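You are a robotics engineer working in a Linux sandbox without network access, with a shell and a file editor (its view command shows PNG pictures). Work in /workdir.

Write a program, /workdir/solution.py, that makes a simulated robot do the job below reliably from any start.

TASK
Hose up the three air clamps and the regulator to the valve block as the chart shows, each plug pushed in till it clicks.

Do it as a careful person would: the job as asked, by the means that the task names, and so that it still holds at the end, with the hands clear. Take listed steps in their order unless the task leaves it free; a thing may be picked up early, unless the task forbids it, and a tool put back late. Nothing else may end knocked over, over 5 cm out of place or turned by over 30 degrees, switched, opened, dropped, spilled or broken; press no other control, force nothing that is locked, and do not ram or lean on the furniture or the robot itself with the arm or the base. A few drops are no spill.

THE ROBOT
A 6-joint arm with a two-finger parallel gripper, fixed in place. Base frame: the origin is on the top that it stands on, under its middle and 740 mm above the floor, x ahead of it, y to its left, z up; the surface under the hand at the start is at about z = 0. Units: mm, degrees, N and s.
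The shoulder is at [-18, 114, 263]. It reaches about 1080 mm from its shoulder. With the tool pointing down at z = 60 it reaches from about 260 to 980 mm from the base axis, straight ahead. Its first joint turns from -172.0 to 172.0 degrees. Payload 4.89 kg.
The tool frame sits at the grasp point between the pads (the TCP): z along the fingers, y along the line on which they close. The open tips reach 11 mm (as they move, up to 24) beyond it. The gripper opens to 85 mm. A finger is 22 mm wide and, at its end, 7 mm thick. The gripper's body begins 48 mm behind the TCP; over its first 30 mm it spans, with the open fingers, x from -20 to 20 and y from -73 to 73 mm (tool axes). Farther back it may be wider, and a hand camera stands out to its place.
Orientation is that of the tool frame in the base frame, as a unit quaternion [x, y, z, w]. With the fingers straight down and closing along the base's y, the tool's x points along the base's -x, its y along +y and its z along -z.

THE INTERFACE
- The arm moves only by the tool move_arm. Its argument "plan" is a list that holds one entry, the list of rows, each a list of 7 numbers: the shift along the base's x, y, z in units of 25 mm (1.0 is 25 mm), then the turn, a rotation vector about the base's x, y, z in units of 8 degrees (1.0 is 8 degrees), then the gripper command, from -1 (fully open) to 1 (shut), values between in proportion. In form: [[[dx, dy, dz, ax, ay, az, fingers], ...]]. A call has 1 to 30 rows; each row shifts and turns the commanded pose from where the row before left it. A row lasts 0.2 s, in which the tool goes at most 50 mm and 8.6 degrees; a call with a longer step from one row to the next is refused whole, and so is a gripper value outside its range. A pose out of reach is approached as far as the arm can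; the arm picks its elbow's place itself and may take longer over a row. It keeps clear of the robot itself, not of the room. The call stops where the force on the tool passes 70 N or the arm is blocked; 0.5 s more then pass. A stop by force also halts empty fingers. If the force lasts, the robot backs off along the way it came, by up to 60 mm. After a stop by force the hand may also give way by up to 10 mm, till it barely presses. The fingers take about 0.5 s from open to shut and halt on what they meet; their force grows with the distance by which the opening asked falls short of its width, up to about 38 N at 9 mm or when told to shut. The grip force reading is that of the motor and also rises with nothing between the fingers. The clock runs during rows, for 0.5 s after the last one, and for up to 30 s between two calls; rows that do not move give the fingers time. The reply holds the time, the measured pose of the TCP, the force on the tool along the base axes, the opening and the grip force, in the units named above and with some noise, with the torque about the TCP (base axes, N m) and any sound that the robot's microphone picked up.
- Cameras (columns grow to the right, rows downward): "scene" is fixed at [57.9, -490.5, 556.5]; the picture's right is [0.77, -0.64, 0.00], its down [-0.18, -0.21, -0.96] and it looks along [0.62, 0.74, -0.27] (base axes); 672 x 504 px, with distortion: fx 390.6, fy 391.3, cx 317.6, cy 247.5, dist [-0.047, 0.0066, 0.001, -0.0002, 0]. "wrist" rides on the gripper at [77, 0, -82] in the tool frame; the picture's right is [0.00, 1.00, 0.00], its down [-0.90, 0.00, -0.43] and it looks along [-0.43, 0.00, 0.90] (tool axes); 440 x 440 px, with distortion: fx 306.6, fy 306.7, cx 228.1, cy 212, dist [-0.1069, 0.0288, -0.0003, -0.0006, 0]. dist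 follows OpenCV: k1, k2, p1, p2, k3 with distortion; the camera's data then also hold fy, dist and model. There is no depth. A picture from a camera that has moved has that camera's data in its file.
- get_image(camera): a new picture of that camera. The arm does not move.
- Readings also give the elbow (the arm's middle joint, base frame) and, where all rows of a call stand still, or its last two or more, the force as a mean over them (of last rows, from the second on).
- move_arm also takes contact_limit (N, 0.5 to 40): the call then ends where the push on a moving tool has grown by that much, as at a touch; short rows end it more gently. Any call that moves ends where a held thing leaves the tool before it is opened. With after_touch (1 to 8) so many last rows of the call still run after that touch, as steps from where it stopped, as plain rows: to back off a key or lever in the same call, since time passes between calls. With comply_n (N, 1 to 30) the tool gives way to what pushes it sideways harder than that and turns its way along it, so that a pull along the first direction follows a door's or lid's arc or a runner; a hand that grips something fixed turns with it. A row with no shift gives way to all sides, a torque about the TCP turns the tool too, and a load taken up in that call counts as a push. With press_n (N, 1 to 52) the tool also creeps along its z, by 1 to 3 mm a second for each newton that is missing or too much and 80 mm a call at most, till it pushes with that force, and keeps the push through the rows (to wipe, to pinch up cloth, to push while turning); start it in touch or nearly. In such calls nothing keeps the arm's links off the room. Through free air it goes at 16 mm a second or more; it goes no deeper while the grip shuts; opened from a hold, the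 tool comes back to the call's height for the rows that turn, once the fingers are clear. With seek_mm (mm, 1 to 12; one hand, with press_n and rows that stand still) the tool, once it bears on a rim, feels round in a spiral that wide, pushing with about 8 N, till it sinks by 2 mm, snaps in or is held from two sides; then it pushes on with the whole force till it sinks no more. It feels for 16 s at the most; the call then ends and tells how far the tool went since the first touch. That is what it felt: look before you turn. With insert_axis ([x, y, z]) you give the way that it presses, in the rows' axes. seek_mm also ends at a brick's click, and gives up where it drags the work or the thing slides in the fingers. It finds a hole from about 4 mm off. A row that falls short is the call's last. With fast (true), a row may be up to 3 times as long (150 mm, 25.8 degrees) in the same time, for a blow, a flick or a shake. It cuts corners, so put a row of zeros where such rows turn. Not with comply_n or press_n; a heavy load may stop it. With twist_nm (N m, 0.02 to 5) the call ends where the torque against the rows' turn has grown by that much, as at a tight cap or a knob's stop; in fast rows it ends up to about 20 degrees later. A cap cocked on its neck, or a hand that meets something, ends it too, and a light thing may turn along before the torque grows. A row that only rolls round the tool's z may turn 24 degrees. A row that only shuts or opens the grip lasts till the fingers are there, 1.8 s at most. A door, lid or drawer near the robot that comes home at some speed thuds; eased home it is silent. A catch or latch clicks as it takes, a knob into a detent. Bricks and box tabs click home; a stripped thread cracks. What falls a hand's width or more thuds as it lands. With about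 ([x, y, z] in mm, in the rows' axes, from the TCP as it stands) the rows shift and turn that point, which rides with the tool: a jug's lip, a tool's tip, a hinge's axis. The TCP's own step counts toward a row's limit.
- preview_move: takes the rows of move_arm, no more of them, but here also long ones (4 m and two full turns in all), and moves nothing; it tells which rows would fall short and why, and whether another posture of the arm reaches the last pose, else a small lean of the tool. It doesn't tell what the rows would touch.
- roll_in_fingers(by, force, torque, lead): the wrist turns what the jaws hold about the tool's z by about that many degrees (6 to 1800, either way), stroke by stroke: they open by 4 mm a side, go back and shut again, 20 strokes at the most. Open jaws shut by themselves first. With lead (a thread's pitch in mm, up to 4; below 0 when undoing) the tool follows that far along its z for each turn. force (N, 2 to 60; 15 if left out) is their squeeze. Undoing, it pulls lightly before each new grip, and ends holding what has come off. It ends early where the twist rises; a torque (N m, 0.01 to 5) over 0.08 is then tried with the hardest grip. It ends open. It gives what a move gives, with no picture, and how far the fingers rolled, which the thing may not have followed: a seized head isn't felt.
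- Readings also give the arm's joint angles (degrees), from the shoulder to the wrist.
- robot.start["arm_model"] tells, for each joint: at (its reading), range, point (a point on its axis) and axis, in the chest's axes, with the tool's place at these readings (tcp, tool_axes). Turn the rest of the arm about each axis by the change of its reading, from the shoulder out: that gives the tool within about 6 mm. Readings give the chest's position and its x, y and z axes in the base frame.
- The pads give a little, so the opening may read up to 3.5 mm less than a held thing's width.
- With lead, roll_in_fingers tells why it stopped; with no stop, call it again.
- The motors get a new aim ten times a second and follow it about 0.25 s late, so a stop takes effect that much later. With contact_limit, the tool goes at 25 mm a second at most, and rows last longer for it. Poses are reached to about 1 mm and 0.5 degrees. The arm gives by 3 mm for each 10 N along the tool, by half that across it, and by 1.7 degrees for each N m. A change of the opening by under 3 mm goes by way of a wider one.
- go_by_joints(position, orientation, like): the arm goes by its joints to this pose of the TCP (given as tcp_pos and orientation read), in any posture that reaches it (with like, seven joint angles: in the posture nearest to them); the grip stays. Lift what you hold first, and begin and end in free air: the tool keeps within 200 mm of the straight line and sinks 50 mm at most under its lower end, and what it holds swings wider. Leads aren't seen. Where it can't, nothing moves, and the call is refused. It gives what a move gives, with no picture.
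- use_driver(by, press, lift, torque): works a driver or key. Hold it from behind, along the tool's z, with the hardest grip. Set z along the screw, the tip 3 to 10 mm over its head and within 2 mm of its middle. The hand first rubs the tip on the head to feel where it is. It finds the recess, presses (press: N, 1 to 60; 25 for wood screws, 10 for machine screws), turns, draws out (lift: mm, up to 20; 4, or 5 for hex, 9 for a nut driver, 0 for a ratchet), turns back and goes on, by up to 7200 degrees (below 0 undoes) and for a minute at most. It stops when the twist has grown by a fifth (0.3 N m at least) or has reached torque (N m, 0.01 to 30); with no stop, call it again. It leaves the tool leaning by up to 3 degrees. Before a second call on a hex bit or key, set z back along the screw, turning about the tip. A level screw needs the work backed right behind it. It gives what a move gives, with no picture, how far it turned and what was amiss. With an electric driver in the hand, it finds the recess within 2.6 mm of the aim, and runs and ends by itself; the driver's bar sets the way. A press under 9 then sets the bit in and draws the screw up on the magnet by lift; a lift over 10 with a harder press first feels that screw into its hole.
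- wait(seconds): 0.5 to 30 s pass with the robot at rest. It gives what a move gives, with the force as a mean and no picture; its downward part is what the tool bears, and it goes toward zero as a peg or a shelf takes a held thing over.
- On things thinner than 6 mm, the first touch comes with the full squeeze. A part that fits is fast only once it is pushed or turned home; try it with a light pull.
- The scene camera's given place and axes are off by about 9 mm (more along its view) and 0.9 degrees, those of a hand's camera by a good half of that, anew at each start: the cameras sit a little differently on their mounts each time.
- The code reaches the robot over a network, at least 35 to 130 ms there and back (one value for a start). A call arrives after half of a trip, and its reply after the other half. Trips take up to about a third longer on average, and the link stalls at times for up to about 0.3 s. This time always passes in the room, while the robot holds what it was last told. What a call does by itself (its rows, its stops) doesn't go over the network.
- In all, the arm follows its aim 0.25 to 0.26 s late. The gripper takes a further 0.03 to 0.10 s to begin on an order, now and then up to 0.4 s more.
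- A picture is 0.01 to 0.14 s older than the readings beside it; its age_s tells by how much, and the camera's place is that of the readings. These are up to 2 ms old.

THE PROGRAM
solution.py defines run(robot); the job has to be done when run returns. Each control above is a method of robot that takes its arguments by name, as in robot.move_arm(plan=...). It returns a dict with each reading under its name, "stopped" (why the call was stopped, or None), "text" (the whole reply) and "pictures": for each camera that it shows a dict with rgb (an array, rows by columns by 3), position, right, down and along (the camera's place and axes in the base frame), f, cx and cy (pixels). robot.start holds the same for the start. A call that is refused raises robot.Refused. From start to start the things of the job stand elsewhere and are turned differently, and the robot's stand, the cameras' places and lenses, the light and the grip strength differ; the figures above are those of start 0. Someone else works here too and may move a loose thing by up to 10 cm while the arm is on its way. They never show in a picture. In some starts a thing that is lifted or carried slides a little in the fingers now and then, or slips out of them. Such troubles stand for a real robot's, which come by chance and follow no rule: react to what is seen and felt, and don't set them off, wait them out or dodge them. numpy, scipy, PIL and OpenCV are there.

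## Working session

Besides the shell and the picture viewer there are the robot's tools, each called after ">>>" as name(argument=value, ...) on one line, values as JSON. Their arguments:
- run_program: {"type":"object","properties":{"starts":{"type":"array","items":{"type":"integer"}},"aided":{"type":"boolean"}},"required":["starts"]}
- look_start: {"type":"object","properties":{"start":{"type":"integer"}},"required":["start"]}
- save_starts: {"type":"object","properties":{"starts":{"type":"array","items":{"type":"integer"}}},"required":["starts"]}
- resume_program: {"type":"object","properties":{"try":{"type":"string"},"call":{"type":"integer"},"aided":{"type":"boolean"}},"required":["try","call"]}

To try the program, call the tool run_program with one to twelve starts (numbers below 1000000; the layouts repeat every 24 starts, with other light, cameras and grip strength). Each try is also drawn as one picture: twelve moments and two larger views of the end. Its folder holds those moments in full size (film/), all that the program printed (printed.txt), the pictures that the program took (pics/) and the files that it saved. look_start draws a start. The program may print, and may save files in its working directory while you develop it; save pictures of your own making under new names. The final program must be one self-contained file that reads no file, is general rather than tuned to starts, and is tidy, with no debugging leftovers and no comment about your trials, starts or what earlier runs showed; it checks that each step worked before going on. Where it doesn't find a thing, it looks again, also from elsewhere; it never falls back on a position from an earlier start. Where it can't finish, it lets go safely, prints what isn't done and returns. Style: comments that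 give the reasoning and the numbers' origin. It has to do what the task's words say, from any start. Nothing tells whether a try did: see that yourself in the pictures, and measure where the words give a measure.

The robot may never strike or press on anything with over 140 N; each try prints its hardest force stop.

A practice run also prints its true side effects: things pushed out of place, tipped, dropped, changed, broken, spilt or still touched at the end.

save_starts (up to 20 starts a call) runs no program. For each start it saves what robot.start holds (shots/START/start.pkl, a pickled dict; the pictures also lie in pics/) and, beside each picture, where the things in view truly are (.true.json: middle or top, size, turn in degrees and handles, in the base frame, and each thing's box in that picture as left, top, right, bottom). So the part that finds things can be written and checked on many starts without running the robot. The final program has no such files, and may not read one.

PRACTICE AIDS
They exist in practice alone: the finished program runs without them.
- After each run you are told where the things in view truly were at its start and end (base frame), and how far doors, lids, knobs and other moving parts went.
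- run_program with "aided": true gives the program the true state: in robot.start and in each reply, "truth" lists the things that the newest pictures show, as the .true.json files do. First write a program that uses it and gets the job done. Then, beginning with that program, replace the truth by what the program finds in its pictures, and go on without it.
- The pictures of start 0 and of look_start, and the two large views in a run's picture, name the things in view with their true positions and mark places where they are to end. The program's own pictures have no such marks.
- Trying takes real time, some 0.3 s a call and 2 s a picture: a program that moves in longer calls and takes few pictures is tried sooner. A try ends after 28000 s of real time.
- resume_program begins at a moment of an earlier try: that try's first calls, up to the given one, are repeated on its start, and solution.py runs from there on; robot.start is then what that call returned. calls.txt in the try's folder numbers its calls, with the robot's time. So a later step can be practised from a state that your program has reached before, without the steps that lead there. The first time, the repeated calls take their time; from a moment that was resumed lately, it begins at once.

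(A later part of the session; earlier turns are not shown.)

View /tmp/a.png

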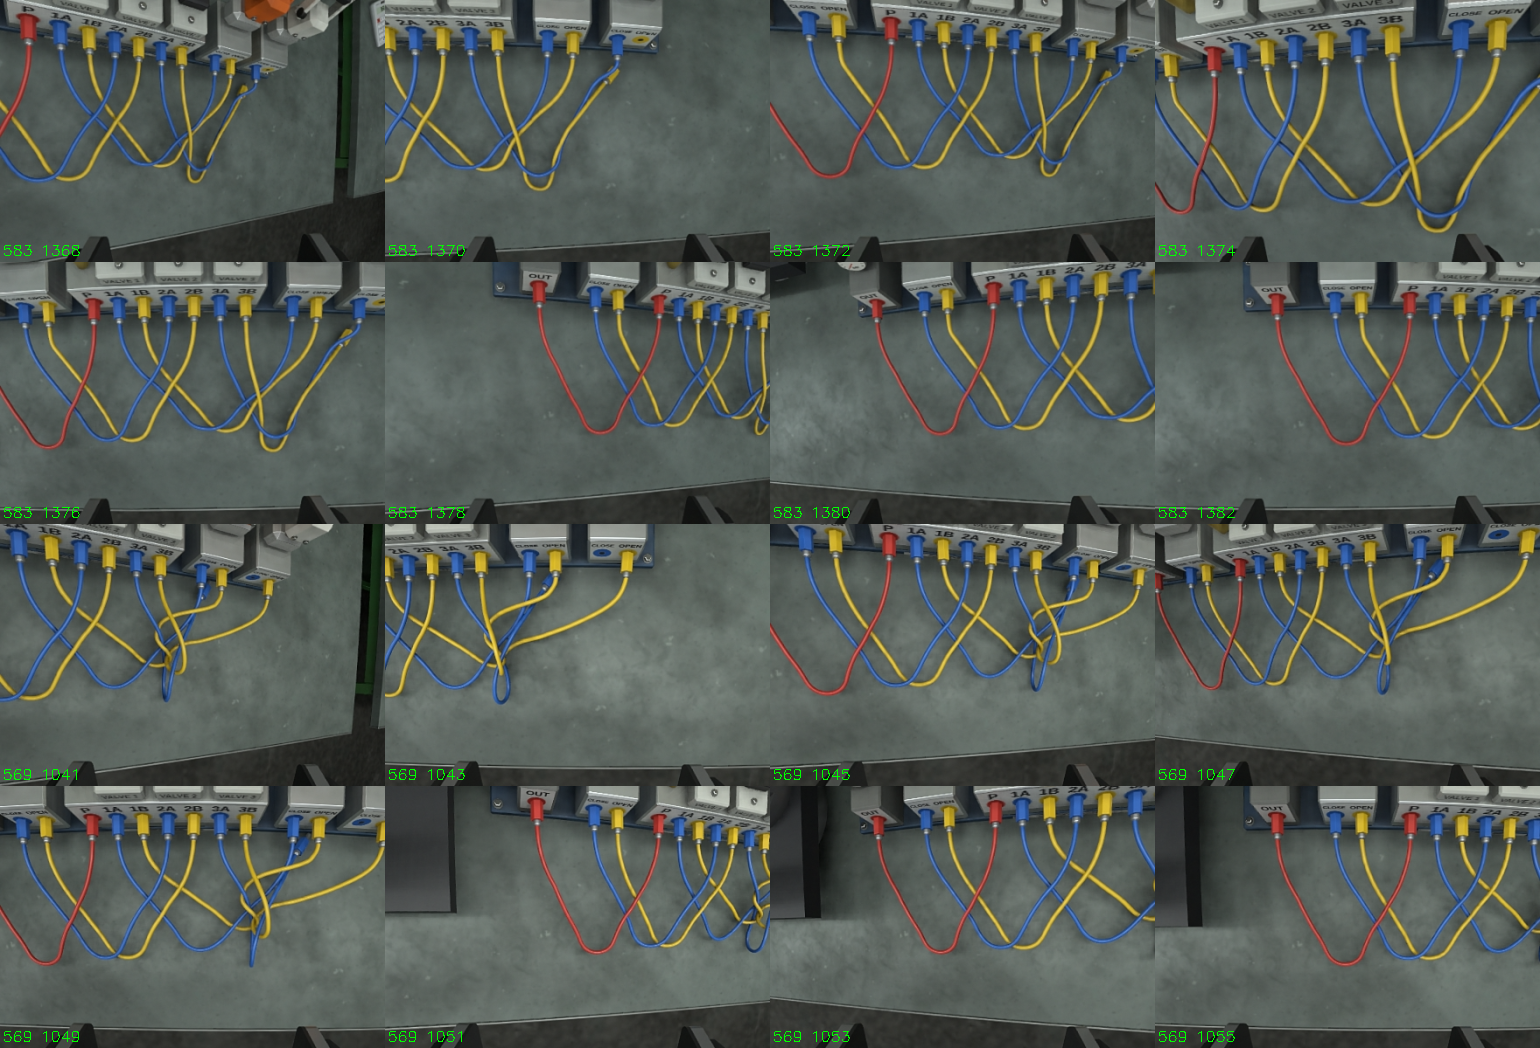

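View /tmp/b.png

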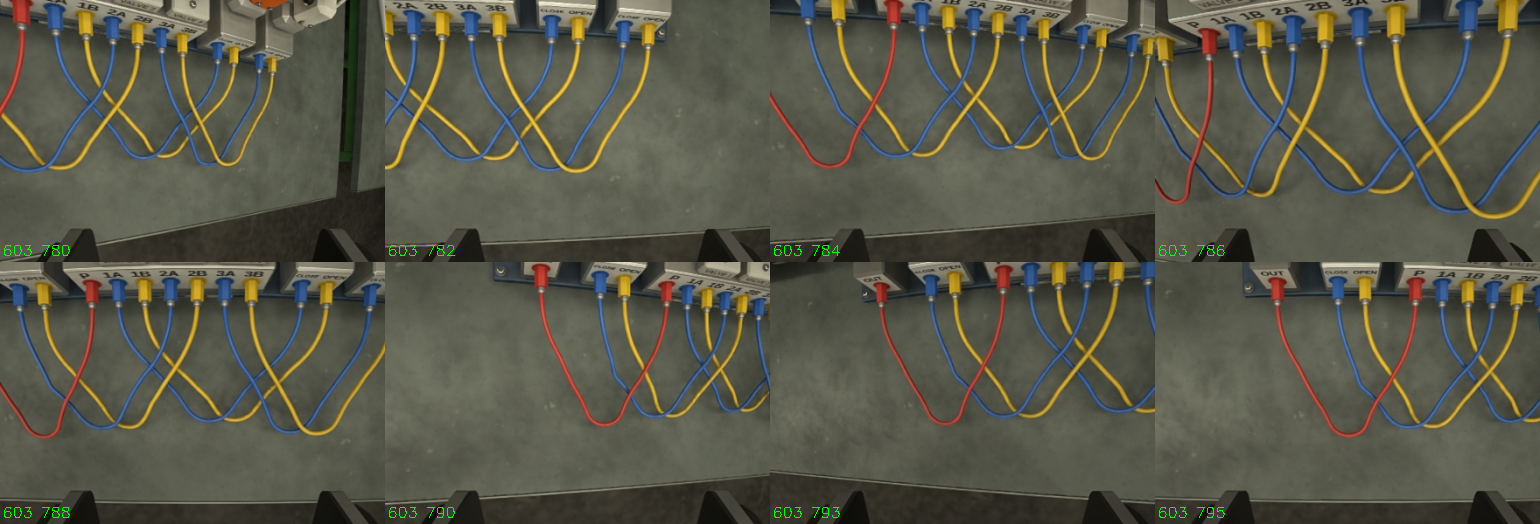

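```bash
cd /workdir; cat > /tmp/ok.py <<'E'
import glob, cv2, numpy as np, os
ims=[]
for s in (574,576,577,578,580,581,582,584,585):
    fs=sorted(glob.glob(f'/workdir/runs/046_start{s}/pics/*_wrist.png'), key=lambda f:int(os.path.basename(f).split('_')[0]))
    for f in (fs[-1],fs[-7]):
        im=cv2.resize(cv2.imread(f)[:260],(385,228),interpolation=cv2.INTER_AREA)
        cv2.putText(im,str(s),(2,222),0,0.5,(0,255,0),1); ims.append(im)
while len(ims)%4: ims.append(np.zeros_like(ims[0]))
cv2.imwrite('/tmp/c.png',np.vstack([np.hstack(ims[i:i+4]) for i in range(0,len(ims),4)]))
E
python3 /tmp/ok.py; tail -n 2 runs/046_*/printed.txt | grep -v '^$'; grep -n -i "open(\|imwrite\|imread\|pickle\|truth\|debug\|todo\|trial\|np.load\|np.save" solution.py; grep -n "^import\|^from\|print(" solution.py; sed -n 1,30p solution.py; cmp solution.py dev/bak/solution_046.py && echo same
```

```text
==> runs/046_start569/printed.txt <==
Not done: 3A to WHITE CLOSE
==> runs/046_start574/printed.txt <==
All 7 hoses are connected as the chart shows, and every plug has clicked.
==> runs/046_start576/printed.txt <==
All 7 hoses are connected as the chart shows, and every plug has clicked.
==> runs/046_start577/printed.txt <==
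All 7 hoses are connected as the chart shows, and every plug has clicked.
==> runs/046_start578/printed.txt <==
All 7 hoses are connected as the chart shows, and every plug has clicked.
==> runs/046_start580/printed.txt <==
All 7 hoses are connected as the chart shows, and every plug has clicked.
==> runs/046_start581/printed.txt <==
All 7 hoses are connected as the chart shows, and every plug has clicked.
==> runs/046_start582/printed.txt <==
All 7 hoses are connected as the chart shows, and every plug has clicked.
==> runs/046_start583/printed.txt <==
Not done: 3B to WHITE OPEN
==> runs/046_start584/printed.txt <==
All 7 hoses are connected as the chart shows, and every plug has clicked.
==> runs/046_start585/printed.txt <==
All 7 hoses are connected as the chart shows, and every plug has clicked.
638:            trials = state + step * offsets
639:            scores = self.plug_scores(plug.colour, trials[:, :2], trials[:, 2])
640:            state = trials[scores.argmax()]
1131:            trials = spread_out(course[k], angle, patch([0], np.arange(-4, 4.1, 0.5)))
1132:            fills = single.read(single.tint[plug.colour], spread_out(trials, np.full(len(trials), angle), patch(range(-4, 21, 4), (-3, 0, 3)))).mean(1)
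1137:            spot = single.in_line(trials[fills.argmax()], AXIS_HEIGHT, height)
8:from dataclasses import dataclass, field, replace
9:from functools import cached_property, partial
10:from itertools import combinations, cycle, product
12:import numpy as np
13:import cv2
14:from scipy import ndimage
15:from scipy.optimize import least_squares
16:from scipy.spatial import cKDTree
17:from scipy.spatial.transform import Rotation
818:def footprint(along, lean, across):
829:        hit = bench.read(taken, spread_out(centre, angle, footprint(along, lean, side * across))).reshape(-1, len(across)).max(0) > 0.45
841:        blocked = bench.read(lying, spread_out(plug.place, plug.angle, footprint(along, lean, (-17, -14, -11, 11, 14, 17)))).mean()
1898:            print("Not done: no hose is connected.")
1900:            print("Not done:", ", ".join(undone))
1902:            print(f"All {len(self.spans)} hoses are connected as the chart shows, and every plug has clicked.")
1911:        print("Stopped early:", reason)
"""Hose up the clamps and the regulator to the valve block as the chart shows.

The hand camera finds the ports and reads the chart. Before every plug the bench is looked over
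again, so that whatever has slipped or been moved is simply found where it now lies. A plug is
gripped by its body, carried over the other hoses and pushed in until its click is heard.
Lengths are in mm, angles in degrees, forces in N.
"""
from dataclasses import dataclass, field, replace
from functools import cached_property, partial
from itertools import combinations, cycle, product

import numpy as np
import cv2
from scipy import ndimage
from scipy.optimize import least_squares
from scipy.spatial import cKDTree
from scipy.spatial.transform import Rotation

UP = np.array([0.0, 0.0, 1.0])
COLOURS = ("red", "blue", "yellow")


class GiveUp(Exception):
    """The job cannot be carried on."""


def heading(degrees):
    return np.array([np.cos(np.radians(degrees)), np.sin(np.radians(degrees)), 0.0])


same
```

View /tmp/c.png

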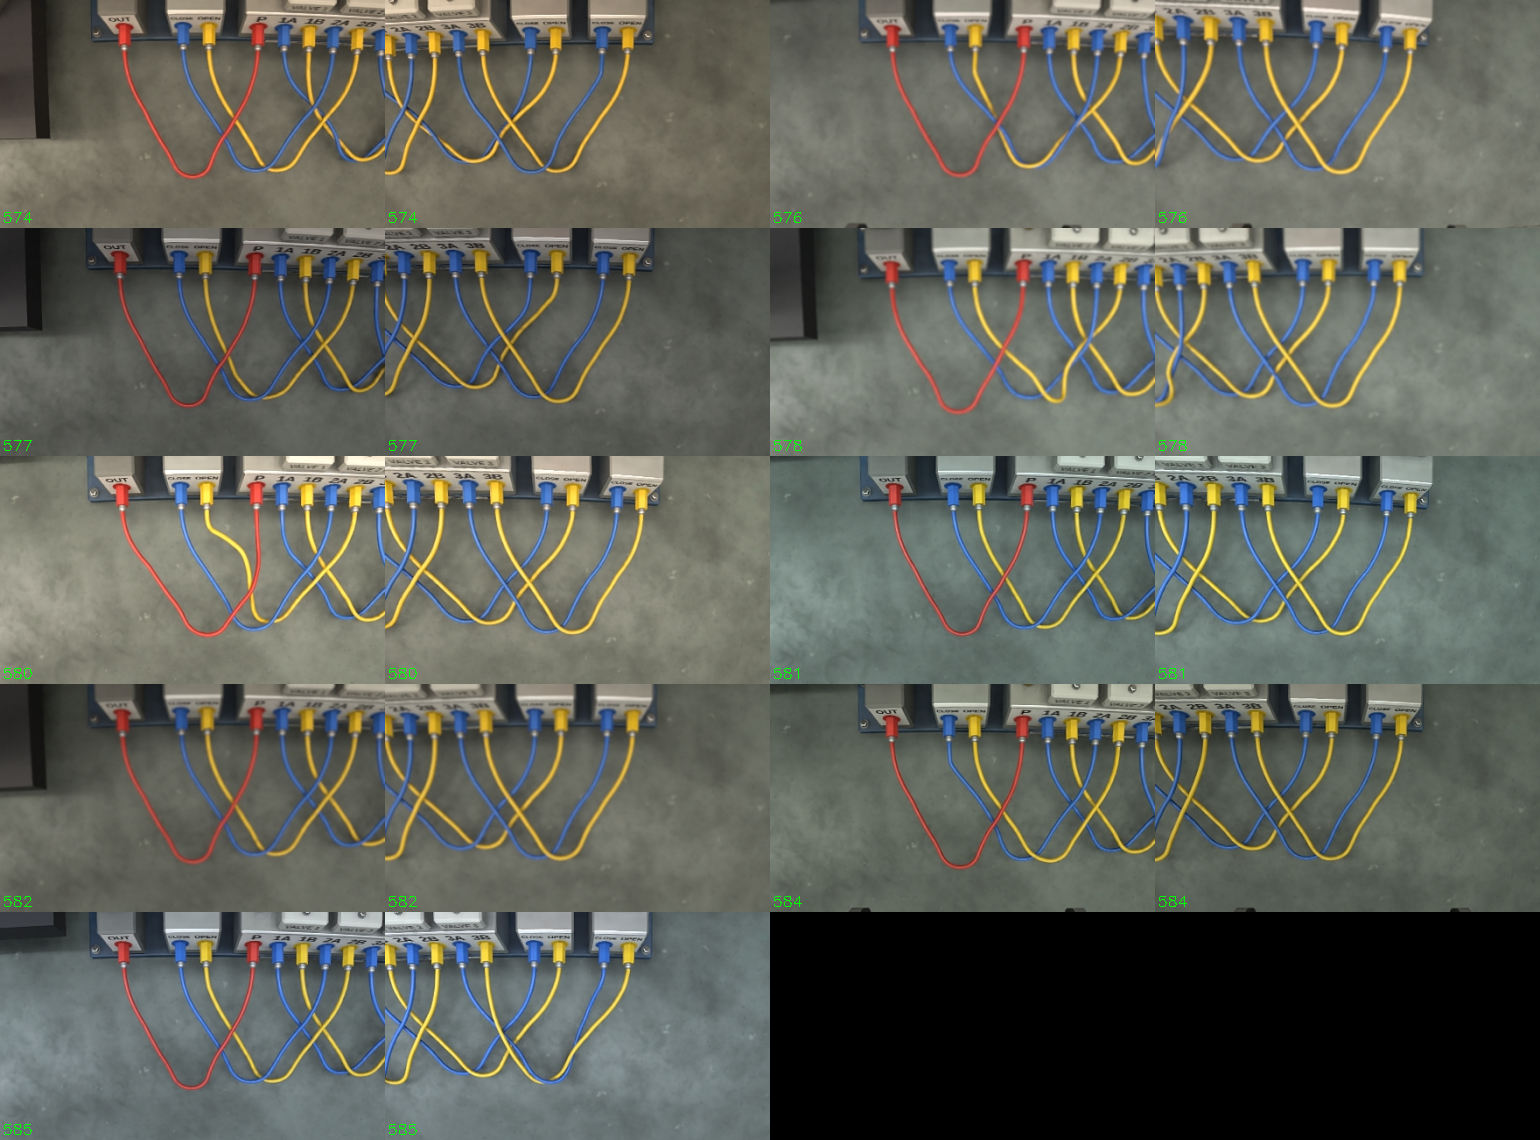

